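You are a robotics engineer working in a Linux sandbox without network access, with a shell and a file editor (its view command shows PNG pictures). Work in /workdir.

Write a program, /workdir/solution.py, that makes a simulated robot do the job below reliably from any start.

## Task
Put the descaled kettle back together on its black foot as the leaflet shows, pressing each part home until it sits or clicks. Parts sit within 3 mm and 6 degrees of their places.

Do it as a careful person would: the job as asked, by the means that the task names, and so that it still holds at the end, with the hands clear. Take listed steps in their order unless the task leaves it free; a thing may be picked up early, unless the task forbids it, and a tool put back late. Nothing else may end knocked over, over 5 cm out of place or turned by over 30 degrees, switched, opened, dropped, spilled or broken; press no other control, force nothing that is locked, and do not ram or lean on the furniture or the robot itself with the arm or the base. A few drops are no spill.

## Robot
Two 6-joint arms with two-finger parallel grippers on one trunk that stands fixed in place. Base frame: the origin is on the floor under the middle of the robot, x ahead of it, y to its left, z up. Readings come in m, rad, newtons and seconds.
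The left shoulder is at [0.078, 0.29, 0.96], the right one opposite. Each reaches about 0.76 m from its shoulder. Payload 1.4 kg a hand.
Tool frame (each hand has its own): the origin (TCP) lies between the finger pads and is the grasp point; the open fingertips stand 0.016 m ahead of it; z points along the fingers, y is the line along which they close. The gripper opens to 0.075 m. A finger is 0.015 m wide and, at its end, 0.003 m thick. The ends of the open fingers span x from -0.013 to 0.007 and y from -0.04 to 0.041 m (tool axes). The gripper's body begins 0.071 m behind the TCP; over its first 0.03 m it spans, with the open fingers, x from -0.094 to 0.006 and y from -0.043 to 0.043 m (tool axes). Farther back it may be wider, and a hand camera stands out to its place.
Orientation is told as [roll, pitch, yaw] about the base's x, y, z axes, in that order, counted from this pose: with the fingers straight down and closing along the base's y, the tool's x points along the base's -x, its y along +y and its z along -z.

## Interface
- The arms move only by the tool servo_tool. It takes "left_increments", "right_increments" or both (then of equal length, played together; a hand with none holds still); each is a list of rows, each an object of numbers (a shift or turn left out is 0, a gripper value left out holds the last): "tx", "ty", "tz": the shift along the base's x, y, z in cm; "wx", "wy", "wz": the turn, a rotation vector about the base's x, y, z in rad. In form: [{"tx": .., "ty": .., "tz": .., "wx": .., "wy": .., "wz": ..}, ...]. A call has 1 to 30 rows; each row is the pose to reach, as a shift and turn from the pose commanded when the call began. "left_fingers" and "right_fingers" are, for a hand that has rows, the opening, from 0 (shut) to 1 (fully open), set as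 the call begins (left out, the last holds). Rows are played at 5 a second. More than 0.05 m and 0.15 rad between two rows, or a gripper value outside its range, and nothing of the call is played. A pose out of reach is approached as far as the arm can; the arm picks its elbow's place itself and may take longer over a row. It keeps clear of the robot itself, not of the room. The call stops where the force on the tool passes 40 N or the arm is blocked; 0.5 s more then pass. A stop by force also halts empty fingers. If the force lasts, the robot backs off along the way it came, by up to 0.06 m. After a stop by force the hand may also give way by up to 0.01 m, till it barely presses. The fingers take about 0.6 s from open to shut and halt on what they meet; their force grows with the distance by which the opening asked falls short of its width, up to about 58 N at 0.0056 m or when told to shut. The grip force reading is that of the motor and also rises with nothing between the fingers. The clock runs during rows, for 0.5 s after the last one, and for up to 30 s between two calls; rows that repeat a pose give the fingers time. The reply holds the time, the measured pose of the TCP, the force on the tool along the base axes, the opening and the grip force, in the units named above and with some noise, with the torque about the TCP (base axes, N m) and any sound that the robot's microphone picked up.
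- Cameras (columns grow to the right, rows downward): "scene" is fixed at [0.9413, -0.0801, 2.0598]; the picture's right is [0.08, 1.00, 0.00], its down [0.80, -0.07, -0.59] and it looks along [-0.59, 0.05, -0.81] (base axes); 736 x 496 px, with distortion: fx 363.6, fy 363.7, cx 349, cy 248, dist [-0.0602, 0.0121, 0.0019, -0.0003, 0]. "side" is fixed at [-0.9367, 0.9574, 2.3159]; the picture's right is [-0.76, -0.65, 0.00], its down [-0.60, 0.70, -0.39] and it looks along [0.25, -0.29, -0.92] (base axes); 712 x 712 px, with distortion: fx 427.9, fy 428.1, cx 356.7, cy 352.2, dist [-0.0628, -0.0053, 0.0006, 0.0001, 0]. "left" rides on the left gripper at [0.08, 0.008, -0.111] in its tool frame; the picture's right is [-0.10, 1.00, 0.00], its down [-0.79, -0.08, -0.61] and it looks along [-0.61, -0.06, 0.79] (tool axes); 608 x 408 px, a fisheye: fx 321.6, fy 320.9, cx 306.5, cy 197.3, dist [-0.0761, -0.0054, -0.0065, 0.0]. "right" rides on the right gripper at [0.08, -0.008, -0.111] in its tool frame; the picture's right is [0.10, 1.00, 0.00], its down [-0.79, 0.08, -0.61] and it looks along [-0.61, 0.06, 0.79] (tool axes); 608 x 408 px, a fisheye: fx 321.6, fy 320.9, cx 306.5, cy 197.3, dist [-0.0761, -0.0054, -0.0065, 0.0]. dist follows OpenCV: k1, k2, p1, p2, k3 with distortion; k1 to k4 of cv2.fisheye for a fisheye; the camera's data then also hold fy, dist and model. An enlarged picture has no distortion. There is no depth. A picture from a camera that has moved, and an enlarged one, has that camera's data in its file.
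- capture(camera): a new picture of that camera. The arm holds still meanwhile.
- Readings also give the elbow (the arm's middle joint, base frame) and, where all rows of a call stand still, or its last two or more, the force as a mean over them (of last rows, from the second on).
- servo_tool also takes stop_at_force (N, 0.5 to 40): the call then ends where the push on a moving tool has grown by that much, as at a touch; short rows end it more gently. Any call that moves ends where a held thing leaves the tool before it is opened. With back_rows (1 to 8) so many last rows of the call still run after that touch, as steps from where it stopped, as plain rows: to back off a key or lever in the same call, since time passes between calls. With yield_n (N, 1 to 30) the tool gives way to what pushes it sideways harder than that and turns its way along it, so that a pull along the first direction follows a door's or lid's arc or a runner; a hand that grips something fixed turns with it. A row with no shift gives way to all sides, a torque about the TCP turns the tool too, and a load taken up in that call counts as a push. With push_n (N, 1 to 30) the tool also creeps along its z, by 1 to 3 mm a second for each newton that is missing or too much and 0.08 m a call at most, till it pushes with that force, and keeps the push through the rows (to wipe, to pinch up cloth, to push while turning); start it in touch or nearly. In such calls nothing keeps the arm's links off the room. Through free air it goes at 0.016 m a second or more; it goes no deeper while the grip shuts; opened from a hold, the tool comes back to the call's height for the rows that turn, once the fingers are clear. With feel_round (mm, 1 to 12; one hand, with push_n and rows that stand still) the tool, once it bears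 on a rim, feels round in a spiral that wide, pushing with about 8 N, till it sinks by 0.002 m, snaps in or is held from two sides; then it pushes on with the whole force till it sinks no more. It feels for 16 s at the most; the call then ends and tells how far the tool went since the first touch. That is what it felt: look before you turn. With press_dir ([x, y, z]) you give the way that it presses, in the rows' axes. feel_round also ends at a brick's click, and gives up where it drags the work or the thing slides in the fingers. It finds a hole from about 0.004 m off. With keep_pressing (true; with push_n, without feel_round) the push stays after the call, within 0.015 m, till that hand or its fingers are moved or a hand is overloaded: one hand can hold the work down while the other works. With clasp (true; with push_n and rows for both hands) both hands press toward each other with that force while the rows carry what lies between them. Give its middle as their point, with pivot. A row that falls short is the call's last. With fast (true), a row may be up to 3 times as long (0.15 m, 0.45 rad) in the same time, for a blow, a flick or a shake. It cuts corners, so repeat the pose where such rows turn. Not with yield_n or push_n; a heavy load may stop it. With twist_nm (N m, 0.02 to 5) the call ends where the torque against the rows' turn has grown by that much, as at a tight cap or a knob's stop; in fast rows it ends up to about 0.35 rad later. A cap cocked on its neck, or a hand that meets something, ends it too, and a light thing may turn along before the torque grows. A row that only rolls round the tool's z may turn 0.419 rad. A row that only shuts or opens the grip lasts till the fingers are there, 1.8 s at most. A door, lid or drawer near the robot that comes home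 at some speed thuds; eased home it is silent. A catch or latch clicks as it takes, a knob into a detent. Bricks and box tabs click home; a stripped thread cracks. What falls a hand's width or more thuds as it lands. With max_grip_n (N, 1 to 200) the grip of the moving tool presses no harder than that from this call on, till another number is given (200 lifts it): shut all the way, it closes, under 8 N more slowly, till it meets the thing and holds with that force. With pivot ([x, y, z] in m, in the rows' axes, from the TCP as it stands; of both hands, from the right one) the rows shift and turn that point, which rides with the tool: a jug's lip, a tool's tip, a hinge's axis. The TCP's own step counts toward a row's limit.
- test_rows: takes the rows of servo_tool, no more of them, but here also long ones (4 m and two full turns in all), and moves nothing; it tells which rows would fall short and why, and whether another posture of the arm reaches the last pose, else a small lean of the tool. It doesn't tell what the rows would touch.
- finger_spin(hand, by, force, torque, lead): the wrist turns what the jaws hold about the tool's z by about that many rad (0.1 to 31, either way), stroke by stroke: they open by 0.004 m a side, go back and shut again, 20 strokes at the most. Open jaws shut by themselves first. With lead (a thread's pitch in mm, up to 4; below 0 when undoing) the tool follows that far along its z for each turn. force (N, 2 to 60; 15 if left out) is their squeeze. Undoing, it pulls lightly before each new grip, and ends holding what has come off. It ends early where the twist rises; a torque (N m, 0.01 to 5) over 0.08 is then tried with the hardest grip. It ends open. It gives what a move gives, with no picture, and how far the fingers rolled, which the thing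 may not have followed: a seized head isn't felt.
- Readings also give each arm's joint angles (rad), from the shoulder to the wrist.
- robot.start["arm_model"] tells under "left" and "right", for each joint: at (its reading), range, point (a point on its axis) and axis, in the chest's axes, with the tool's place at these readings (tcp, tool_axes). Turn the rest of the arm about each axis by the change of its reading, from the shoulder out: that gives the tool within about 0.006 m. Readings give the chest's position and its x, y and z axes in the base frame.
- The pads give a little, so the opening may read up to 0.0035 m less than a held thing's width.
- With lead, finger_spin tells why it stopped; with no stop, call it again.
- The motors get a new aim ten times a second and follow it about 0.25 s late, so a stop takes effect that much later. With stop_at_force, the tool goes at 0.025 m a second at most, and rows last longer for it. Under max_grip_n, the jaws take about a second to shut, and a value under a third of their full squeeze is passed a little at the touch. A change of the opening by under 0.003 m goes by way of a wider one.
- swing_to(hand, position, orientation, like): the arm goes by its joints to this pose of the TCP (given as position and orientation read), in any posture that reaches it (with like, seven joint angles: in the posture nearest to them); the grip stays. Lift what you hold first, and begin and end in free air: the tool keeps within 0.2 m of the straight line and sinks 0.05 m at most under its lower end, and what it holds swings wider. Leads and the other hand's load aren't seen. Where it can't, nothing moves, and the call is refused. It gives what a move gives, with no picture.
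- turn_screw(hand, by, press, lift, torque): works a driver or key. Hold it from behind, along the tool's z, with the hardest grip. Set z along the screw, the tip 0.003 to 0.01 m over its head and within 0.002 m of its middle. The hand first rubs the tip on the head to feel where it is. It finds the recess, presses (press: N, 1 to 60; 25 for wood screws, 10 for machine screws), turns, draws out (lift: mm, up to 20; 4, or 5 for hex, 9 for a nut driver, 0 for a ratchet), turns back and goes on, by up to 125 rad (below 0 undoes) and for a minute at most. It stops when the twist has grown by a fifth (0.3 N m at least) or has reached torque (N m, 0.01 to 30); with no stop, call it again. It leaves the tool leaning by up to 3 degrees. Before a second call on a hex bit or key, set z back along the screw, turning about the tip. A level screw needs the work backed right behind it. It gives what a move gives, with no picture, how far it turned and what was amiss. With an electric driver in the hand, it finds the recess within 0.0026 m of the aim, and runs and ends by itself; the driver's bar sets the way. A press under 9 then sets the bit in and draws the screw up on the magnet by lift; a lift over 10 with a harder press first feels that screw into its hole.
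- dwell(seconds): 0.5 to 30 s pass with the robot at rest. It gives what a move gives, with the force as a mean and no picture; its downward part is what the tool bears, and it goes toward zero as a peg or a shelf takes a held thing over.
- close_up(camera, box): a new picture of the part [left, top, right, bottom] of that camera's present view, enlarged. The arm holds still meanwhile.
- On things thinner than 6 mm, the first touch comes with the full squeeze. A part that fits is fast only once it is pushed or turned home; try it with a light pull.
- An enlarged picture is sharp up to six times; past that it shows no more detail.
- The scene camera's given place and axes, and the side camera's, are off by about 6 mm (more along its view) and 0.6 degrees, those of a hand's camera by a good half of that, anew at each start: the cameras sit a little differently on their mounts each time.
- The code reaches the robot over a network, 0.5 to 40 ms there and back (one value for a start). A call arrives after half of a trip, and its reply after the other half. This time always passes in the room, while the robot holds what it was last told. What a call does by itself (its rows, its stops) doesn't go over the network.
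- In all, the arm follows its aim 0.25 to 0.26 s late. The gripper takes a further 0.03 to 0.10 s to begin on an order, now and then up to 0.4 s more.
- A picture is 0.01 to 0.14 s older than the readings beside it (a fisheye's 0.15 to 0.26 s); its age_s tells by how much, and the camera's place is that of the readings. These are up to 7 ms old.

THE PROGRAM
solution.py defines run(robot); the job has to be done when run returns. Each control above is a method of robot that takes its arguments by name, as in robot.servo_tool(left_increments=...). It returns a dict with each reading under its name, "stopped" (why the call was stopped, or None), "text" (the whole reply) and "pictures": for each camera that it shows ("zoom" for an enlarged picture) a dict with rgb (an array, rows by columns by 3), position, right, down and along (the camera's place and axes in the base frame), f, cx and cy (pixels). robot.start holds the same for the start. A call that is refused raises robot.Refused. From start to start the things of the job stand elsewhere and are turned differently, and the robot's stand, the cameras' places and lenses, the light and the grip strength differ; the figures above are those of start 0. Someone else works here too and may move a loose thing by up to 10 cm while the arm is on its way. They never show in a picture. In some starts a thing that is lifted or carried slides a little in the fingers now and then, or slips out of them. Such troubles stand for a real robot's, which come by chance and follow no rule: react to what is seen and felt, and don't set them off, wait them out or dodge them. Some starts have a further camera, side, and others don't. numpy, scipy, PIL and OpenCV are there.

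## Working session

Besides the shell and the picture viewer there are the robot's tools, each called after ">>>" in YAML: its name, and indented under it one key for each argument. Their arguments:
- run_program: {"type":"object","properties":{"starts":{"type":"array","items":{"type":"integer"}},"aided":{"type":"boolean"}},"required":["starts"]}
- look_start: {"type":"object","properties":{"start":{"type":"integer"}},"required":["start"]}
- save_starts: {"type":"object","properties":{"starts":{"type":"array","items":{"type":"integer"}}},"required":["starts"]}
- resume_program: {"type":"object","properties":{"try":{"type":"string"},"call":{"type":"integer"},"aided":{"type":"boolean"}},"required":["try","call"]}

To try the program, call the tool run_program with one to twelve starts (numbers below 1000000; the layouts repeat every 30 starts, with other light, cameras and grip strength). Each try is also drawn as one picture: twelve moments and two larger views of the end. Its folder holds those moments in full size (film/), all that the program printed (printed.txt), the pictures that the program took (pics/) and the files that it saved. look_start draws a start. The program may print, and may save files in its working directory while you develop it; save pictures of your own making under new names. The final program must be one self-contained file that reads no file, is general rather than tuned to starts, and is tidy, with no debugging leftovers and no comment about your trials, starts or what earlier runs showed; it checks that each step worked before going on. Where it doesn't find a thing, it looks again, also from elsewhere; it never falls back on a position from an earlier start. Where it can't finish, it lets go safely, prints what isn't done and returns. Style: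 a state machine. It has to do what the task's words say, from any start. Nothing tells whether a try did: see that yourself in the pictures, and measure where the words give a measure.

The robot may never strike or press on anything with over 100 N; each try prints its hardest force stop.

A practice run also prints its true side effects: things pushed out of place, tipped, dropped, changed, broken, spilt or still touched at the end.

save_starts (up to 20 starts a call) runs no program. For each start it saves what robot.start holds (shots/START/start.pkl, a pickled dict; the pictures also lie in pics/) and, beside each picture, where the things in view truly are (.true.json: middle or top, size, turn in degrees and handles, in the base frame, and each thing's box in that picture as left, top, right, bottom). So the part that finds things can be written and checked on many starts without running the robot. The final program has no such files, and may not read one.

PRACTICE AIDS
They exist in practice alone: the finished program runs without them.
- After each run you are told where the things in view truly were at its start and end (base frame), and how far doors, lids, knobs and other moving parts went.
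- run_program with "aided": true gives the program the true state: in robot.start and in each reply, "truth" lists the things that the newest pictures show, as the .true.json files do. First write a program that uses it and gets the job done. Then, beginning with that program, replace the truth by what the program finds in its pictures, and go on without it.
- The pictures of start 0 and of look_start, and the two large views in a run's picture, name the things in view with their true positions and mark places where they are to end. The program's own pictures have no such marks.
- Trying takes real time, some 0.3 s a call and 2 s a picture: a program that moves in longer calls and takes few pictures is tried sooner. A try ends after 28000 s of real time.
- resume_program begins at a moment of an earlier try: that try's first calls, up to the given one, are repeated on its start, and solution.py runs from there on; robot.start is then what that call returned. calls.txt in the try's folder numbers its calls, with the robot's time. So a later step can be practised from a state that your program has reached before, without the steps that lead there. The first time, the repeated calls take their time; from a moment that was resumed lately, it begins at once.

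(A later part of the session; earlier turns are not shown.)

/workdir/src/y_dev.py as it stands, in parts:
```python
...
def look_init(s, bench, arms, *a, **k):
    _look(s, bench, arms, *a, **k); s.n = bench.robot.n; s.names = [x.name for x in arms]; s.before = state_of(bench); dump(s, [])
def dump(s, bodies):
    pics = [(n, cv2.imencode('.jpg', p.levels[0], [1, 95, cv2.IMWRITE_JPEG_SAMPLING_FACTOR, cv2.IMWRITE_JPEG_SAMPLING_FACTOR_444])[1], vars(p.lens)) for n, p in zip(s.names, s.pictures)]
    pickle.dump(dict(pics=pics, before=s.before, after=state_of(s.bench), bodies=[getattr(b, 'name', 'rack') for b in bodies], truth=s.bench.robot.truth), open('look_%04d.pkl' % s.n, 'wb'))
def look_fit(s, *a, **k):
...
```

```bash
cd /workdir && sed -i 's/s.before = state_of(bench); dump/s.state0 = state_of(bench); dump/; s/before=s.before, after/before=s.state0, after/' src/y_dev.py && cat src/l_eyes.py src/n_seek.py src/o_job.py
```

```text
# ------------------------------------------------------------- close looks

CUBE = np.vstack([np.eye(3), -np.eye(3)])
PINCH = np.array([0, 0, 7]) * MM


def around(body, margin):
    """Points that frame a body with a margin."""
    skin = body.shape.skin[body.shape.skin_rank < 80 / len(body.shape.skin)]
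    return (carry(body.T, skin)[:, None] + CUBE * margin).reshape(-1, 3)


def slide_doubt(part, mm, degrees):
    """Covariance of a held part for a slide along the pads and a turn about the pinch."""
    back = inv(part.local)
    A = np.kron(np.eye(2), back[:3, :3])
    A[:3, 3:] = skew(carry(back, PINCH)) @ back[:3, :3]
    return A @ doubt(np.array([1, 0.3, 1]) * mm, np.array([0.5, 1, 0.5]) * degrees) @ A.T


class Look:
    """Pictures from one or both hands, enlarged about some points, and the poses that they put right."""

    NEAR = (3.5, 2.2, 1.4, 0.9, 0.6)
    WIDE = (11, 8, 5.5) + NEAR
    SEEN = 0.28
    CELL = 0.025

    def __init__(self, bench, arms, points=None):
        self.bench, self.tools = bench, [arm.tool for arm in arms]
        self.pictures = [arm.picture(points) for arm in arms]
        self.bodies, self.before, self.results = [], {}, []
        for picture in self.pictures:
            picture.shade = SHADE

    def verdict(self, body):
        return verdict(self.pictures, body, self.bench.screens)

    def least_verdict(self, bodies):
        """The best verdict on any of some bodies, in the picture where that is worst; a picture that hides them has no say."""
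        screens = self.bench.screens
        verdicts = [[verdict([picture], body, screens) for body in bodies if colour_score(picture, body, screens)[1] > 0.3]
                    for picture in self.pictures]
        return min([max(each) for each in verdicts if each], default=max(map(self.verdict, bodies)))

    @staticmethod
    def _adopt(belief):
        for frame, state in belief.items():
            frame.local, frame.covariance = state

    def _attempt(self, guess, reaches):
        self._adopt(guess)
        frames = list(self.before)
        priors = [blend(np.eye(4), self.before[frame][0], 0.75) if frame in self.tools else frame.local for frame in frames]
        matches, covariance = fit(self.pictures, self.bodies, self.bench.screens, frames, reaches, priors)
        worth = (score(matches) + score(matches, self.bodies[0])) / 2 - 0.04 * (reaches != self.NEAR)
        self.results.append((worth, {frame: (frame.local, covariance[6 * i:6 * i + 6, 6 * i:6 * i + 6]) for i, frame in enumerate(frames)}))
        self._adopt(self.before)

    def fit(self, bodies, free, guesses=()):
        """Fit some frames and the hands' own slop, as they stand and then by each guess at what has changed.

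        A guess gives frames other poses and covariances; it has to do clearly better to be believed.
        The frames keep what has been learnt of them.
        """
        self.bodies, self.results = bodies, []
        self.before = {frame: (frame.local, frame.covariance) for frame in free + self.tools}
        self._attempt({}, self.NEAR)
        self._attempt({}, self.WIDE)
        self.consider(guesses, self.WIDE[1:])

    def consider(self, guesses, reaches=WIDE[2:]):
        """Add further guesses to the last fit."""
        self._adopt(self.before)
        for guess in guesses:
            self._attempt(guess, reaches)
        self._adopt(max(self.results, key=lambda result: result[0])[1])

    def _displacement(self, picture, bodies):
        """The shift across a picture's view after which some bodies' outlines suit it best."""
        middle = bodies[0].middle
        edges = picture.edges(middle, 2 * MM)
        slid, _ = edges.slide(*outline_of(picture, bodies, self.bench.screens, 2 * edges.stride), self.CELL * picture.scale(middle))
        return picture.eye + picture.rays(picture.pixels(middle) + slid) * norm(middle - picture.eye) - middle

    def realignments(self, bodies, riders):
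        """Guesses at where the hands are: by how each sees some bodies, or by how the second sees what rides with the first."""
        choices = [[-self._displacement(picture, bodies) for picture in self.pictures]]
        for picture, shift in zip(self.pictures[1:], choices[0][1:]):
            across, along = shift + self._displacement(picture, riders), unit(bodies[0].middle - picture.eye)
            choices += [[across + along * depth * MM, shift] for depth in (0, -9, 9)]
        return [{tool: (inv(tool.parent.T) @ shifted(tool.T, shift), 2 * Arm.SLOP) for tool, shift in zip(self.tools, shifts)}
                for shifts in choices]

    def scout(self, frame, bodies, poses, axes):
        """Of some poses of a frame, each shifted a little along two axes, those where its bodies best suit each picture."""
        pitch = np.clip(bodies[0].shape.radius / 14, MM, 2.1 * MM)
        steps = np.arange(-round(self.CELL / 2 / pitch), round(self.CELL / 2 / pitch) + 1) * pitch
        shifts = np.array(list(itertools.product(steps, steps))) @ axes
        screens = [screen for screen in self.bench.screens if frame not in screen.line()]
        for picture in self.pictures:
            finds = []
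            for T in poses:
                there = Frame(T)
                moved = [Frame(inv(frame.T) @ body.T, there, shape=body.shape) for body in bodies]
                if picture.faces(moved[0]):
                    edges = picture.edges(moved[0].middle, 1.5 * pitch)
                    worths = edges.agreement(*outline_of(picture, moved, moved, 4 * edges.stride), shifts)
                    there.local = shifted(T, shifts[worths.argmax()])
                    colour, seen = colour_score(picture, moved[0], screens)
                    finds.append((worths.max() * (0.3 + 0.7 * colour) * min(1.0, 2 * seen), there.local))
            for _, T in sorted(finds, key=lambda find: -find[0])[:4 // len(self.pictures)]:
                yield frame.local @ inv(frame.T) @ T

    def shoves(self, frame, bodies, reach):
        """Guesses at where a thing that stands on the table may have been pushed to, and how it may have been turned."""
        bench, steps, level = self.bench, np.arange(-reach, reach + MM, self.CELL), np.array([EX, EY])
        others = [body for body in bench.lying if frame not in body.line()]
        shifts = np.array([shift for shift in itertools.product(steps, steps, [0]) if norm(shift) < reach + self.CELL / 2])
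        shifts[:, 2] = bench.ground(frame.middle + shifts) - bench.ground(frame.middle)
        places = [T for T in self.scout(frame, bodies, [shifted(frame.T, shift) for shift in shifts], level)
                  if all(norm(carry(T, frame.shape.middle) - body.middle) > body.kind.girth for body in others)]
        turns = [turned(T, EZ * turn, T[:3, 3] if T[2, 2] > 0.9 else carry(T, frame.shape.middle))
                 for T in places[:3] for turn in steps / self.CELL * 9 * DEG]
        for T in self.scout(frame, bodies, turns, level):
            yield {frame: (T, into(T, doubt((4, 4, 1), (0.5, 0.5, 8))))}

    def slips(self, part):
        """Guesses at how a part may have slid in the fingers: along the pads, about the pinch, or along its own rim."""
        turns = [turned(part.local, EY * turn * DEG, PINCH) for turn in (0, -7, 7, -15, 15, -24, 24, -35, 35)]
        spins = [part.local @ upright(yaw=turn * DEG) for turn in (-5, 5, -10, 10, -16, 16) if part.kind.turns == 1]
        for local in self.scout(part, [part], part.parent.T @ np.array(turns + spins), part.parent.T[:3, ::2].T):
            yield {part: (local, slide_doubt(part, 3, 6))}


def share_seen(body, eye, screens):
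    points = carry(body.T, body.shape.skin[body.shape.skin_from(carry(inv(body.T), eye), 150)])
    hidden = [screen.shape.hides(carry(inv(screen.T), eye), carry(inv(screen.T), points)) for screen in screens
              if screen is not body and norm(screen.middle - body.middle) < 0.2 + screen.shape.radius]
    return 1 - np.any(hidden, axis=0).mean() if len(points) else 0.0


def vantages(bench, worker, tools, part, T):
    """Postures in which the other hand sees a part at a pose from another side than the working hand, best first.

    The working hand will be at the first of some tool poses then, and needs room for the others.
    """
    helper, there = bench.other(worker), Frame(T, shape=part.shape)
    screens = [Frame(tools[0] @ piece.local, shape=piece.shape) for piece in worker.hand] + [there]
    screens += [body for body in bench.lying if body is not part] + [bench.stand]
    focus = (there.middle + T[:3, 3]) / 2
    sight = unit(focus - (tools[0] @ worker.camera.local)[:3, 3])
    settings = list(itertools.product((0.22, 0.27, 0.32, 0.38), np.array([0, -45, 45, -90, 90]) * DEG))
    choices = []
    for azimuth, (elevation, liking) in itertools.product(np.arange(0, 360, 20) * DEG, ((12, 0.7), (27, 1), (42, 1), (57, 0.9))):
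        way = rot(EZ * azimuth) @ rot(EY * elevation * DEG) @ EX
        level = rot(EZ * azimuth) @ rot(EY * (elevation - 66) * DEG) @ FINGERS_DOWN
        poses = [pose(rot(way * roll) @ level, focus - way * distance) @ pose(None, -helper.camera.local[:3, 3]) for distance, roll in settings]
        joints, margins = helper.solve(np.array(poses))
        if margins.max() > 0.1:
            worth = liking * norm(np.cross(way, sight)) * np.prod([0.1 + share_seen(body, focus - 0.27 * way, screens) for body in (there, part.host)])
            choices += [(worth * (1 - 0.1 * abs(roll)) / math.sqrt(distance), q)
                        for (distance, roll), q, margin in zip(settings, joints, margins) if margin > 0.1]
    room = Room(bench, helper, bench.known, worker.solve(np.array(tools))[0])
    for _, q in sorted(choices, key=lambda choice: -choice[0]):
        if room.clearance(q, ROUGH_HAND, 0.03) > 0.02:
            yield q


# ------------------------------------------------------ looking for lost parts

class Search:
    """Looks for parts that are not where they were: close by, then over the whole table, then from many sides."""

    def __init__(self, survey):
        self.survey, self.bench = survey, survey.bench

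    def _scan_from(self, arm, postures, lost=None):
        """A scan from the first of some postures that the arm can get to."""
        bench = self.bench
        room = Room(bench, arm)
        for q in postures:
            corners = room.clearance(q, ROUGH_HAND, 0.03) > 0.02 and route_to(bench, arm, q, WIDEST)
            if corners:
                arm.sweep(corners)
                arm.set_fingers(WIDEST)
                look = Look(bench, [arm])
                look.fit(bench.fixtures, [])
                if lost:
                    self._try_nearby(look, lost)
                return [Scan(bench, still(look.pictures[0], arm.hand))]
        return []

    def _try_nearby(self, look, part):
        """See whether a lost part, with all that sits on it, has only been pushed along, or has come to sit in its place."""
        bench, before = self.bench, part.local
        group = sorted([each for each in bench.parts if part in each.line()], key=lambda each: -each.shape.radius)
        seats = [{part: (part.goal, doubt((1, 1, 4), 3))}] if part is bench.due and part.host in bench.known else []
        part.known, part.covariance = True, into(before, doubt((4, 4, 1), (2, 2, 8)))
        look.fit(group, [part], seats)
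        look.consider(look.shoves(part, group[:2], 0.1))
        part.known = look.verdict(group[0]) > Survey.SURE
        if not part.known:
            part.local = before

    def glance(self, part):
        """Scans, from up to two sides, of where a part was thought to be, by the nearer free hand."""
        bench, scans = self.bench, []
        place = np.r_[part.middle[:2], TABLE_TOP]
        arm = min(bench.arms, key=lambda arm: norm(place - arm.chain.points[0]) + 0.3 * norm(place - arm.tool.T[:3, 3]) + bool(arm.held))
        park(bench, bench.other(arm))
        part.hang(None)
        part.known, poses = False, []
        for distance, elevation, azimuth in itertools.product((0.27, 0.33, 0.39), (65, 50, 78), np.arange(0, 360, 20) * DEG):
            eye = place - rot(EZ * azimuth) @ rot(EY * elevation * DEG) @ EX * distance
            poses.append(pose(rot(EZ * azimuth) @ rot(EY * (elevation - 62) * DEG) @ FINGERS_DOWN, eye) @ pose(None, -arm.camera.local[:3, 3]))
        joints, margins = arm.solve(np.array(poses))
        high_enough = np.array(poses)[:, 2, 3] > TABLE_TOP + self.tallest_lost + 0.04
        joints = joints[(margins > 0.1) & high_enough]
        for roll in (-0.8, 0.8):
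            if not part.known:
                scans += self._scan_from(arm, sorted(joints, key=lambda q: abs(q[5] - roll) + 10 * arm.pose_at(q)[2, 3]), part)
        return scans

    @property
    def tallest_lost(self):
        lost = [part for part in self.bench.parts if part not in self.bench.known]
        return max([part.shape.skin[:, 2].max() + (part.T[2, 3] - TABLE_TOP) * part.seated for part in lost], default=0.0)

    def overview(self):
        """A scan from the fixed camera, which also shows what else has been moved."""
        bench = self.bench
        for arm in bench.arms:
            park(bench, arm)
        picture = self.survey.overview()
        for part in [part for part in bench.known if not part.parent]:
            if colour_score(picture, part, bench.fixtures)[1] > 0.7 and verdict([picture], part, bench.fixtures) < 0.1:
                part.known = False
        return [Scan(bench, picture)]

    def check_table(self):
        """Make sure that the fixed camera still shows each loose part as it did before, where no arm hides it."""
        bench, picture = self.bench, self.survey.overview(0.5)
        picture.shade = SHADE
        centres, radii = map(np.concatenate, zip(*[arm.balls(arm.q, ROUGH_HAND) for arm in bench.arms]))
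        for part in bench.lying:
            apart = np.linalg.norm(np.cross(centres - part.middle, unit(picture.eye - part.middle)), axis=1) - radii
            if not part.seated and apart.min() > part.shape.radius and colour_score(picture, part, bench.fixtures)[1] > 0.85:
                (place, before), now = part.last_sight, verdict([picture], part, bench.fixtures)
                part.last_sight = part.middle, now
                if now < 0.5 * (before if norm(place - part.middle) < 4 * MM else 0.5) - 0.08:
                    raise Lost(part)

    def tours(self):
        scans = []
        for arm in [arm for arm in self.bench.arms if not arm.held]:
            for x, y, z, *angles in Survey.TOUR:
                lowest = max(z, TABLE_TOP + self.tallest_lost + 0.05)
                scans += self._scan_from(arm, [arm.posture(x, y, lowest + more, *angles) for more in (0, 0.04, 0.08)])
            park(self.bench, arm)
        return scans

    def _find_kettle(self, scans):
        """Look for the foot with all that sits on it."""
        bench, foot, pictures = self.bench, self.bench.foot, [scan.picture for scan in scans]
        group = [part for part in bench.parts if foot in part.line()]
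        mark = max(group, key=lambda part: part.shape.radius)
        raised, best = inv(foot.T) @ mark.T, (Survey.LIKELY, foot.local, False)
        for _, T in [found for scan in scans for found in scan.find(mark.kind, [shifted(mark.kind.rests[0], EZ * raised[2, 3])], 4)]:
            T = T @ inv(raised)
            foot.local, foot.covariance = upright(*T[:2, 3], bench.ground(T[:3, 3]), heading(T)), doubt((8, 8, 1), (1, 1, 8))
            fit(pictures, group, bench.fixtures + group, [foot], (8, 5, 3, 2, 1))
            best = max(best, (verdict(pictures, mark, bench.fixtures + group), foot.local, True), key=lambda result: result[0])
        _, foot.local, foot.known = best

    def _gather(self, scans, needed):
        if scans and not self.bench.foot.known and self.bench.foot.seated:
            self._find_kettle(scans)
        if scans and (self.bench.foot.known or not self.bench.foot.seated):
            self.survey.gather(scans, needed, 4, every_rest=True)

    def run(self, part):
        """Look for a part, beginning where it was last thought to be, if anywhere."""
        scans = self.glance(part) if part.known else []
        if not part.known:
            self._gather(scans, Survey.SURE)
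        if not part.known:
            scans += self.overview()
            self._gather(scans[-1:], Survey.LIKELY)
        if not part.known:
            scans = self.tours() + scans
            self._gather(scans, Survey.LIKELY)
        if not part.known:
            raise Missing(f"the {part.name} is nowhere to be seen")


# --------------------------------------------------------------------- job

class State(Enum):
    SURVEY = auto()
    CHOOSE = auto()
    TAKE = auto()
    SET_DOWN = auto()
    PUT_IN = auto()
    PRESS = auto()
    NUDGE = auto()
    RECOVER = auto()
    SEEK = auto()
    INSPECT = auto()
    FINISH = auto()
    END = auto()


class Job:
    """The state machine. Each state is the method of its name, and returns the next one."""

    # How many setbacks, and how many moves in all, one step of the leaflet may take.
    MOST_SETBACKS, MOST_MOVES = 14, 36
    # How far from its seat a part may be in height, sideways and in degrees.
    HOME = (2.5 * MM, 2.5 * MM, 5)
    OUTER = "foot jug gauge handle switch cap lens lid knob".split()

    def __init__(self, robot):
        self.robot, self.bench = robot, Bench(robot)
        self.surveyor = Survey(self.bench)
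        self.setbacks, self.moves = Counter(), Counter()
        self.handling = self.watch = self.trouble = self.lost = None
        self.final = self.surveyed = self.inspected = False

    def run(self, state=State.SURVEY):
        while state is not State.END:
            try:
                state = getattr(self, state.name.lower())()
            except (Setback, self.robot.Refused) as trouble:
                print(f"Setback: {trouble}.")
                self.trouble = trouble
                self.setbacks[self.bench.due] += 5 if isinstance(trouble, Missing) else 1
                state = State.RECOVER if self.setbacks[self.bench.due] < self.MOST_SETBACKS else State.FINISH

    def survey(self):
        self.surveyor.run()
        self.surveyed = True
        return State.CHOOSE

    def choose(self):
        bench, due = self.bench, self.bench.due
        if due is None:
            return State.FINISH if self.inspected else State.INSPECT
        self.moves[due] += 1
        if self.moves[due] > self.MOST_MOVES:
            return State.FINISH
        if not (due.known and bench.foot.known):
            return State.SEEK
        if bench.site is None:
            bench.site = choose_site(bench)
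        if due.entered and not bench.holder(due):
            self.watch = None
            return State.PRESS
        if not any(arm.held for arm in bench.arms):
            Search(self.surveyor).check_table()
        part, plan = next_move(bench, due)
        if not plan.move and bench.holder(part):
            raise Lost(part)
        if not plan.move:
            return State.NUDGE
        self.handling, self.final = Handling(bench, part, plan.move), plan.final
        return State.TAKE

    def take(self):
        if not self.handling.arm.held:
            self.handling.take()
        return State.PUT_IN if self.final and self.bench.due.host else State.SET_DOWN

    def set_down(self):
        self.handling.set_down()
        if self.final:
            shift, turn = gap(self.bench.site, self.bench.foot.T)
            self.bench.foot.seated = norm(shift) < 7 * MM and norm(turn) < 4 * DEG
        return State.CHOOSE

    def put_in(self):
        self.handling.bring()
        self.handling.put_in()
        self.watch = self.handling.watch
        return State.PRESS

    def press(self):
        bench, part = self.bench, self.bench.due
        part.hang(part.host)
        Pressing(bench, part, self.watch).run()
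        if not part.within(*self.HOME):
            raise Setback(f"the {part.name} does not go home")
        part.seated = True
        return State.CHOOSE

    def nudge(self):
        self.lost = self.bench.due
        nudge(self.bench, self.lost)
        return State.SEEK

    def recover(self):
        bench = self.bench
        if not self.surveyed:
            return State.SURVEY
        if isinstance(self.trouble, Lost):
            self.lost = self.trouble.part
        if isinstance(self.trouble, Crowded):
            bench.elbow_room += 0.012
        for arm in bench.arms:
            if arm.held:
                arm.set_fingers(0.0)
            if arm.held and arm.width < EMPTY:
                self.lost, arm.held = arm.held, None
                self.lost.hang(None, shifted(self.lost.T, -EZ * bench.lift_of(self.lost.shape, self.lost.T)))
        for arm in bench.arms:
            if not arm.held:
                park(bench, arm)
        return State.SEEK if self.lost else State.CHOOSE

    def seek(self):
        bench = self.bench
        part, self.lost = self.lost or (bench.due if bench.foot.known else bench.foot), None
        if bench.holder(part):
            unload(bench, bench.holder(part))
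        Search(self.surveyor).run(part)
        return State.CHOOSE

    def inspect(self):
        """Look at the finished kettle from two sides; what does not sit any more is due again."""
        bench = self.bench
        self.inspected = True
        outer = [part for part in bench.parts if part.kind.name in self.OUTER]
        for arm, sights in zip(bench.arms, ("switch", "gauge")):
            park(bench, bench.other(arm))
            part = next(part for part in outer if part.kind.name == sights)
            take_vantage(bench, bench.other(arm), [bench.other(arm).tool.T], part, part.T)
            look = Look(bench, [arm], bench.kettle_at(bench.site))
            for part in outer:
                part.covariance = part.covariance + doubt(1, 1)
            look.fit(outer, outer)
            for part in outer[1:]:
                if colour_score(look.pictures[0], part, bench.screens)[1] > 0.4:
                    part.seated &= look.verdict(part) > Look.SEEN and part.within(*self.HOME)
        return State.CHOOSE

    def finish(self):
        bench = self.bench
        for arm in sorted(bench.arms * 2, key=lambda arm: bool(arm.held)):
            try:
                if arm.held:
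                    unload(bench, arm)
                park(bench, arm)
            except (Setback, self.robot.Refused) as trouble:
                print(f"Setback: {trouble}.")
        left = [part.name for part in bench.parts if not part.seated]
        print(f"Not done: {', '.join(left)}." if left else "The kettle is together.")
        return State.END
```

```bash
cd /workdir && cat src/m_skills.py
```

```text
# ------------------------------------------------------------------ skills

def route_to(bench, arm, q, width=None):
    riders = [hand_balls(arm.width if width is None else width)]
    riders += [load_balls(body.shape, inv(arm.tool.T) @ body.T) for body in bench.known if arm.tool in body.line()]
    return Room(bench, arm).route(q, np.vstack(riders))


def travel(bench, arm, q, width=None):
    """Take an arm, with what it holds, to a posture by a free way."""
    corners = route_to(bench, arm, q, width)
    if corners is None:
        raise Setback(f"there is no free way for the {arm.name} arm")
    arm.sweep(corners, width)


def reach(bench, arm, T, width=None):
    travel(bench, arm, arm.within_limits(arm.solve(T)[0]), width)


def park(bench, arm):
    if norm(arm.q - arm.parked) > 0.15:
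        travel(bench, arm, arm.parked)


def take_vantage(bench, worker, tools, part, T):
    """Bring the other hand to where it sees a part well; tells whether it got there."""
    helper = bench.other(worker)
    for q in itertools.islice(vantages(bench, worker, tools, part, T), 4):
        corners = route_to(bench, helper, q, WIDEST)
        if corners:
            helper.sweep(corners, WIDEST)
            return True
    return False


def check_grip(arm):
    if arm.held and arm.width < EMPTY:
        raise Lost(arm.held)


def has_clicked(bench, part):
    """Whether a part has no catch, or as many have been heard to take, and not to give way, as there are with its own."""
    catches = sum(each.kind.name in CLICKING for each in bench.parts if each.seated or each is part)
    return part.kind.name not in CLICKING or bench.heard("snap") - bench.heard("pop") >= catches


def push_at(bench, point, force):
    """A push down on a point of the kettle; beyond the foot's edge it leans inward, so as not to tip the kettle."""
    out = (point - bench.foot.T[:3, 3]) * (1, 1, 0)
    return -force * (EZ + unit(out) * np.interp(norm(out), (0.057, 0.085), (0, 0.2)))


class Watch:
    """Both hands' view of a part and of the kettle while the part is put in."""

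    def __init__(self, bench, arm, part):
        self.bench, self.arm, self.part = bench, arm, part
        self.arms, self.support = [arm], np.full(2, 0.8)

    def call_helper(self, tools, T):
        if take_vantage(self.bench, self.arm, tools, self.part, T):
            self.arms = [self.arm, self.bench.other(self.arm)]

    def _jolted(self, mm):
        return {self.bench.foot: (self.bench.foot.local, doubt((mm, mm, 0.3), (0.1, 0.1, mm)))}

    def _long_shots(self, look, loosened):
        for guess in look.realignments(self.part.host.line(), [self.part] * bool(self.arm.held) + self.arm.fingers):
            yield self._jolted(8) | loosened | guess
        for slip in look.slips(self.part) if self.arm.held else ():
            yield self._jolted(3) | slip

    def see(self, unrest):
        """Measure the part against its seat; the unrest is how far (mm) things may well have moved since last seen."""
        bench, part, foot, hosts = self.bench, self.part, self.bench.foot, self.part.host.line()
        check_grip(self.arm)
        seat = Frame(part.goal, shape=part.shape)
        look = Look(bench, self.arms, np.vstack([around(part, 0.012), around(seat, 0.012), around(part.host, 0.01)]))
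        foot.covariance = foot.covariance + doubt((unrest, unrest, 0.02), (0.01, 0.01, unrest))
        for host in hosts[:-1]:
            host.local, host.covariance = blend(host.seat_near(), host.local, 0.6), doubt(0.35, (0.3, 0.3, 1))
        if self.arm.held:
            part.covariance = part.covariance + slide_doubt(part, 0.3, 0.6)
            guesses = [{part: (part.local, slide_doubt(part, 4, 8))}]
        else:
            part.covariance = part.covariance + doubt(unrest, unrest)
            guesses = [{part: (part.local, doubt(5, 8))}, {part: (part.seat_near(), doubt((0.5, 0.5, 1), 1.5))}]
        look.fit([part] + hosts, [part] + hosts, [self._jolted(3) | guess for guess in guesses])
        support = np.array([look.least_verdict([part]), look.least_verdict(hosts)])
        if (support < 0.8 * self.support).any():
            look.consider(self._long_shots(look, guesses[-1]))
            support = np.array([look.least_verdict([part]), look.least_verdict(hosts)])
        self.support = support
        if support[1] < 0.85 * Look.SEEN:
            raise Lost(foot)
        if look.verdict(part) < Look.SEEN:
            raise Lost(part)


class Handling:
    """One part's move by one arm: take it up, then set it down or fit it."""

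    GRIP = 35
    PUSHES = (3, 6)

    def __init__(self, bench, part, move):
        self.bench, self.part, self.move, self.arm = bench, part, move, move.arm
        self.hold, self.watch, self.verdict = move.grasp.tool, Watch(bench, move.arm, part), 1.0

    def _tool_for(self, T, height=0.0):
        return shifted(T @ inv(self.part.local), EZ * height)

    def _see_around(self):
        """A wide look, which places the hand among the boards and the other parts."""
        bench, part = self.bench, self.part
        look = Look(bench, [self.arm])
        others = [body for body in bench.lying if body is not part and norm(body.middle - part.middle) < 0.2]
        part.covariance = into(part.T, doubt((2, 2, 0.7), (2, 2, 3)))
        before = part.T
        look.fit([part] + others + bench.boards, [part], [{part: (before, into(before, doubt((8, 8, 1), (3, 3, 15))))}])
        if look.verdict(part) < Survey.SURE:
            look.consider(look.shoves(part, [part], 0.1))
        if look.verdict(part) < np.interp(norm(gap(before, part.T)[0]), (0.008, 0.02), (Look.SEEN, 0.45)):
            part.local = before
            raise Lost(part)

    def _see_lying(self):
        part = self.part
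        look = Look(self.bench, [self.arm], around(part, 0.012))
        part.covariance = part.covariance + into(part.T, doubt((0.7, 0.7, 0.1), 1.5))
        look.fit([part], [part])
        self.verdict = look.verdict(part)
        if self.verdict < Look.SEEN:
            raise Lost(part)
        return look

    def _see_held(self):
        part = self.part
        check_grip(self.arm)
        look = Look(self.bench, [self.arm], around(part, 0.014))
        look.fit([part], [part], [{part: (part.local, slide_doubt(part, 4, 8))}])
        if look.verdict(part) < max(0.9 * self.verdict, 0.45):
            look.consider(look.slips(part))
        self.verdict = look.verdict(part)
        if self.verdict < Look.SEEN:
            raise Lost(part)
        self._check_hold()

    def take(self):
        arm, part, stop = self.arm, self.part, self.move.source
        part.hang(None, stop.part)
        part.pushed = False
        park(self.bench, self.bench.other(arm))
        reach(self.bench, arm, shifted(stop.tool, stop.way_off), stop.opening)
        self._see_around()
        if part.kind.twin is not None:
            settle_twins(self._see_lying().pictures, part, self.bench.screens)
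        shift, turn = gap(stop.tool, part.T @ self.hold)
        if norm(shift) > 7 * MM or norm(turn) > 12 * DEG:
            raise Setback(f"the {part.name} lies otherwise than was thought")
        arm.settle(shifted(part.T @ self.hold, 0.7 * stop.way_off), (1.2, 3, 1.5, 1.5))
        arm.glide(part.T @ self.hold, 6 * MM)
        self._see_lying()
        arm.settle(part.T @ self.hold, (0.9, 0.9, 1.5, 1.5))
        arm.set_fingers(0.0, max_grip_n=self.GRIP)
        arm.set_fingers(None)
        if abs(arm.width + MM - self.move.grasp.width) > 3 * MM:
            part.spurned.append(self.hold)
            self._let_go(stop)
            self._see_around()
            raise Setback(f"the fingers missed the {part.name}")
        part.local = nudged(np.eye(4), offset(arm.tool.T, part.T @ self.hold) * (1, 0, 1, 0, 1, 0)) @ inv(self.hold)
        part.parent, part.covariance, arm.held = arm.tool, slide_doubt(part, 1, 2.5), part
        arm.lag.forget(1)
        arm.glide(shifted(arm.tool.T, EZ * stop.rise), 8 * MM)
        self._see_held()

    def _check_hold(self):
        """Make sure that the part is still held much as the move was planned."""
        shift, turn = gap(self.hold, inv(self.part.local))
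        if norm(shift) > 4 * MM or norm(turn) > 9 * DEG:
            raise Setback(f"the {self.part.name} has slid in the fingers")

    def _let_go(self, stop):
        self.arm.held = None
        self.arm.set_fingers(stop.opening)
        self.arm.glide(shifted(self.arm.tool.T, stop.way_off), 8 * MM)

    def set_down(self):
        arm, part, stop = self.arm, self.part, self.move.target
        reach(self.bench, arm, self._tool_for(stop.part, stop.rise))
        self._see_held()
        arm.settle(self._tool_for(stop.part, 6 * MM), (2, 2, 1, 3))
        arm.bear(self._tool_for(stop.part, -MM), -EZ, carry(part.local, part.kind.centre))
        part.hang(None, self.bench.rest_of(part.kind, part.T, 42))
        self._let_go(stop)
        self._see_around()

    def _over_seat(self, height):
        return self._tool_for(self.part.goal_near(self.move.target.tool @ self.part.local), height)

    def _see(self, unrest):
        self.watch.see(unrest)
        self._check_hold()

    def bring(self):
        arm, part, stop, kind = self.arm, self.part, self.move.target, self.part.kind
        reach(self.bench, arm, self._over_seat(kind.approach))
        tools = [self._over_seat(kind.approach - 0.01), arm.tool.T, stop.tool, shifted(stop.tool, stop.way_off)]
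        self.watch.call_helper(tools, tools[0] @ part.local)
        self._see(1.5)

    def _line_up(self, aside):
        arm, part, kind = self.arm, self.part, self.part.kind
        for _ in range(4):
            arm.settle(shifted(self._over_seat(kind.entry + 3.5 * MM), aside), (0.4, 1.3, kind.askew / 2, 0.4), part.local[:3, 3])
            self._see(0.3)
            shift, turn = part.miss()
            if norm((shift - aside)[:2]) < 0.6 * MM and norm(turn / (kind.askew, kind.askew, 1.2)) < DEG:
                break

    def _enter(self, lowest):
        """Lower the part gently into the mouth of its seat.

        Where it lands on the rim, try again, allowing for how it drifted, and in the end a little to each side.
        """
        arm, part, drift = self.arm, self.part, np.zeros(3)
        for aside in np.vstack([np.zeros((3, 3)), spokes(np.arange(5) * 0.8 * math.pi) * 0.9 * MM]):
            self._line_up(aside - drift)
            arm.bear(shifted(self._over_seat(max(part.kind.entry - 7.5 * MM, lowest)), aside - drift), np.zeros(3), part.local[:3, 3])
            self.watch.see(0.6)
            shift = part.miss()[0]
            if part.entered:
                return
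            drift = np.clip(drift + 0.6 * (shift - aside) * (1, 1, 0), -MM, MM)
            arm.withdraw(EZ * (part.kind.entry + 4 * MM - shift[2]))
            self._see(1)
        part.spurned.append(self.hold)
        raise Setback(f"the {part.name} does not go in")

    def put_in(self):
        """Bring the part into its seat, push it lightly if the hand can follow it that far, and let go."""
        bench, arm, part, stop = self.bench, self.arm, self.part, self.move.target
        drop = part.kind.approach - stop.rise
        lowest = drop if drop > 5 * MM else 0.0
        self._enter(lowest)
        for force in () if lowest else self.PUSHES:
            arm.bear(self._over_seat(0), push_at(bench, part.goal[:3, 3], force), part.local[:3, 3])
            part.pushed = True
            if part.kind.name in CLICKING and has_clicked(bench, part):
                break
        arm.bear(self._over_seat(lowest), np.zeros(3), part.local[:3, 3])
        shift = part.miss()[0]
        part.hang(part.host, shifted(part.goal_near(part.T), EZ * max(shift[2], 0)))
        self._let_go(stop)


FINGERTIP = np.array([0, 0, 16.5]) * MM
HOVER = 0.022


def fingertip_poses(spot, leans):
    """Tool poses, upright or at some leans (degrees), that put the shut fingertips on a spot."""
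    tilts = [np.zeros(3)] + [way * lean * DEG for lean in leans for way in spokes(np.arange(8) * math.pi / 4)]
    turns = [rot(tilt) @ rot(EZ * yaw) @ FINGERS_DOWN for tilt in tilts for yaw in np.arange(0, 360, 15) * DEG]
    return np.array([pose(R, spot - R @ FINGERTIP) for R in turns])


def pokes(bench, arm, spot, partner, shunned=np.zeros(3)):
    """Tool poses and postures in which an arm can press on a spot, best first; the hand keeps back from one side."""
    tools = fingertip_poses(spot, (12, 25))
    joints, margins = arm.solve(shifted(tools, EZ * 6 * MM))
    room = Room(bench, arm, partner=[partner])
    costs = 0.4 * np.linalg.norm(joints - arm.q, axis=1) + 12 * (1 + tools[:, 2, 2]) + 2 * np.exp(-margins / 0.15)
    for i in np.argsort(costs + 40 * (carry_each(tools, ROUGH_HAND[:, :3]) @ shunned).max(1)):
        if margins[i] > 0.07 and room.clearance(joints[i], hand_balls(0.0)) > 3 * MM:
            yield tools[i], joints[i]


def hover(bench, arm, T):
    """Bring the shut fingers over a place where they are to press."""
    above = shifted(T, EZ * HOVER)
    for _ in range(4):
        if Room(bench, arm).clearance(arm.q, hand_balls(0.0)) < 2 * MM:
            arm.withdraw(EZ * 0.012)
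    if route_to(bench, arm, arm.solve(above)[0], 0.0) is None:
        park(bench, bench.other(arm))
    reach(bench, arm, above, 0.0)


def push_down(bench, arm, T, depth, force):
    arm.settle(shifted(T, EZ * 5 * MM), (1, 2, 3, 3), FINGERTIP)
    arm.bear(shifted(T, -EZ * depth), push_at(bench, carry(T, FINGERTIP), force), FINGERTIP)


@contextmanager
def steadied(bench, spot):
    """Hold the kettle's other side down, if a push on a spot would tip it; gives the arms that are free to push."""
    out = (spot - bench.foot.T[:3, 3]) * (1, 1, 0)
    worker, helper = sorted(bench.arms, key=lambda arm: -arm.side * out[1])
    if norm(out) > 0.06:
        top = [part for part in bench.parts if part.seated and part.kind.name in ("jug", "lid", "knob")][-1]
        rest = min(carry(top.T, top.kind.spots), key=lambda rest: rest @ (unit(out) - 0.2 * helper.side * EY))
        for T, q in itertools.islice(pokes(bench, helper, rest, worker.parked, unit(out)), 6):
            if any(pokes(bench, worker, spot, q)):
                relative = inv(top.T) @ T
                hover(bench, helper, T)
                Look(bench, [helper], around(top, 0.012)).fit(top.line(), [bench.foot])
                try:
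                    push_down(bench, helper, top.T @ relative, 0.0, 7)
                    yield [worker]
                finally:
                    helper.withdraw(EZ * HOVER)
                return
    yield bench.arms


class Pressing:
    """Presses a part that stands in its seat home with the shut fingertips."""

    FORCES = (8, 12, 17)

    def __init__(self, bench, part, watch):
        self.bench, self.part, self.watch = bench, part, watch

    def _see(self):
        self.watch.see(1.5)
        if not self.part.entered:
            raise Setback(f"the {self.part.name} is not in its seat")

    @property
    def sits(self):
        part = self.part
        return part.pushed and has_clicked(self.bench, part) and part.within(1.0 * MM + MM * (part.kind.name in CLICKING), 2 * MM, 3.5)

    def _press(self, arms, spot, force):
        bench, part = self.bench, self.part
        point = carry(part.T, spot)
        for arm in sorted(arms, key=lambda arm: norm(arm.tool.T[:3, 3] - point)):
            other = bench.other(arm)
            for T, _ in pokes(bench, arm, point, other.parked if other in arms else other.q):
                if not self.watch or arm.width > EMPTY or arm.distance(arm.q, arm.solve(shifted(T, EZ * HOVER))[0]) > 8 * MM:
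                    hover(bench, arm, T)
                    self.watch = Watch(bench, arm, part)
                    self._see()
                T = shifted(T, carry(part.T, spot) - point)
                push_down(bench, arm, T, np.clip(part.miss()[0][2], 0, 0.02), force)
                arm.withdraw(EZ * (T[2, 3] + HOVER - arm.tool.T[2, 3]))
                return
        raise Setback("no fingertip can reach the place to press")

    def run(self):
        part = self.part
        if self.watch:
            self._see()
            if self.sits:
                return
        with steadied(self.bench, carry(part.T, part.kind.spots[0])) as arms:
            for force in self.FORCES:
                spots = sorted(part.kind.spots, key=lambda spot: -carry(part.T, spot)[2])
                for spot in spots[::max(len(spots) - 1, 1)]:
                    self._press(arms, spot, force)
                part.pushed = True
                self._see()
                if self.sits:
                    return


def nudge(bench, part, length=0.035):
    """Shove a part that no grasp can take toward where it lies freer and in easier reach."""
    skin, others = carry(part.T, part.shape.skin), [body for body in bench.lying if body is not part]
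    middle = np.r_[carry(part.T, part.kind.centre)[:2], bench.ground(skin).max() + 5 * MM]
    rooms, choices = {}, []
    for arm in bench.arms:
        rooms[arm] = [Room(bench, arm, bodies, [bench.other(arm).parked]) for bodies in (others + [part], others)]
        for way in spokes(np.arange(12) * math.pi / 6):
            moved = skin[::4] + way * length
            if bench.in_zone(moved, 0.01).all() and bench.ground(moved).max() < middle[2]:
                cost = abs(norm((moved.mean(0) - arm.chain.points[0])[:2]) - 0.38) - min(rooms[arm][1].coarse.query(moved)[0].min(), 0.03)
                tools = fingertip_poses(middle + way * (((skin - middle) @ way).min() - 0.01), (20, 35, 50))
                joints, margins = arm.solve(np.array([shifted(tools, way * step) for step in np.linspace(0, length + 0.01, 4)]))
                choices += [(cost + 0.03 * tools[i, 2, 2], arm, joints[:, i]) for i in np.flatnonzero(margins.min(0) > 0.07)]
    for _, arm, path in sorted(choices, key=lambda choice: choice[0]):
        if all(room.clearance(q, hand_balls(0.0)).min() > 2 * MM for room, q in zip(rooms[arm], (path[:1], path))):
            park(bench, bench.other(arm))
            travel(bench, arm, arm.displaced(path[0], EZ * HOVER), 0.0)
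            Look(bench, [arm]).fit(bench.fixtures, [])
            arm.settle(arm.pose_at(path[0]), (2, 1, 3, 3), FINGERTIP)
            arm.bear(arm.pose_at(path[-1]), np.zeros(3), FINGERTIP, 6 * MM)
            arm.sweep([path[-2], arm.displaced(path[-2], EZ * 0.04)])
            return
    raise Setback(f"the {part.name} can be neither taken nor shoved")


def unload(bench, arm):
    """Put down, by feel, a part that may hang anyhow in the fingers."""
    part, move = arm.held, Planner(bench, arm.held).aside().move
    if move:
        T = move.target.tool
    else:
        spots = np.array(list(itertools.product(np.arange(0.3, 0.5, 0.02), arm.side * np.arange(0.1, 0.5, 0.02), [0.0])))
        spots = spots[bench.in_zone(spots, part.shape.radius + 0.02)]
        spot = spots[cKDTree(Room(bench, arm).coarse.data[:, :2]).query(spots[:, :2])[0].argmax()]
        T = pose(FINGERS_DOWN, spot + EZ * (bench.ground(spot) + FINGERTIP[2] + 3 * MM))
    hang = np.linalg.norm(carry(part.local, part.shape.skin), axis=1).max()
    lowest, highest = TABLE_TOP + hang + 0.02, TABLE_TOP + hang + 0.19
    for q, height in ((arm.q, highest), (arm.solve(T)[0], highest), (arm.solve(T)[0], lowest)):
        travel(bench, arm, arm.displaced(q, EZ * max(height - arm.pose_at(q)[2, 3], 0.01)))
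    arm.touch_down(T)
    part.hang(None)
    arm.held = None
    arm.set_fingers(arm.width + 0.012)
    arm.withdraw(-0.04 * arm.tool.T[:3, 2])
```

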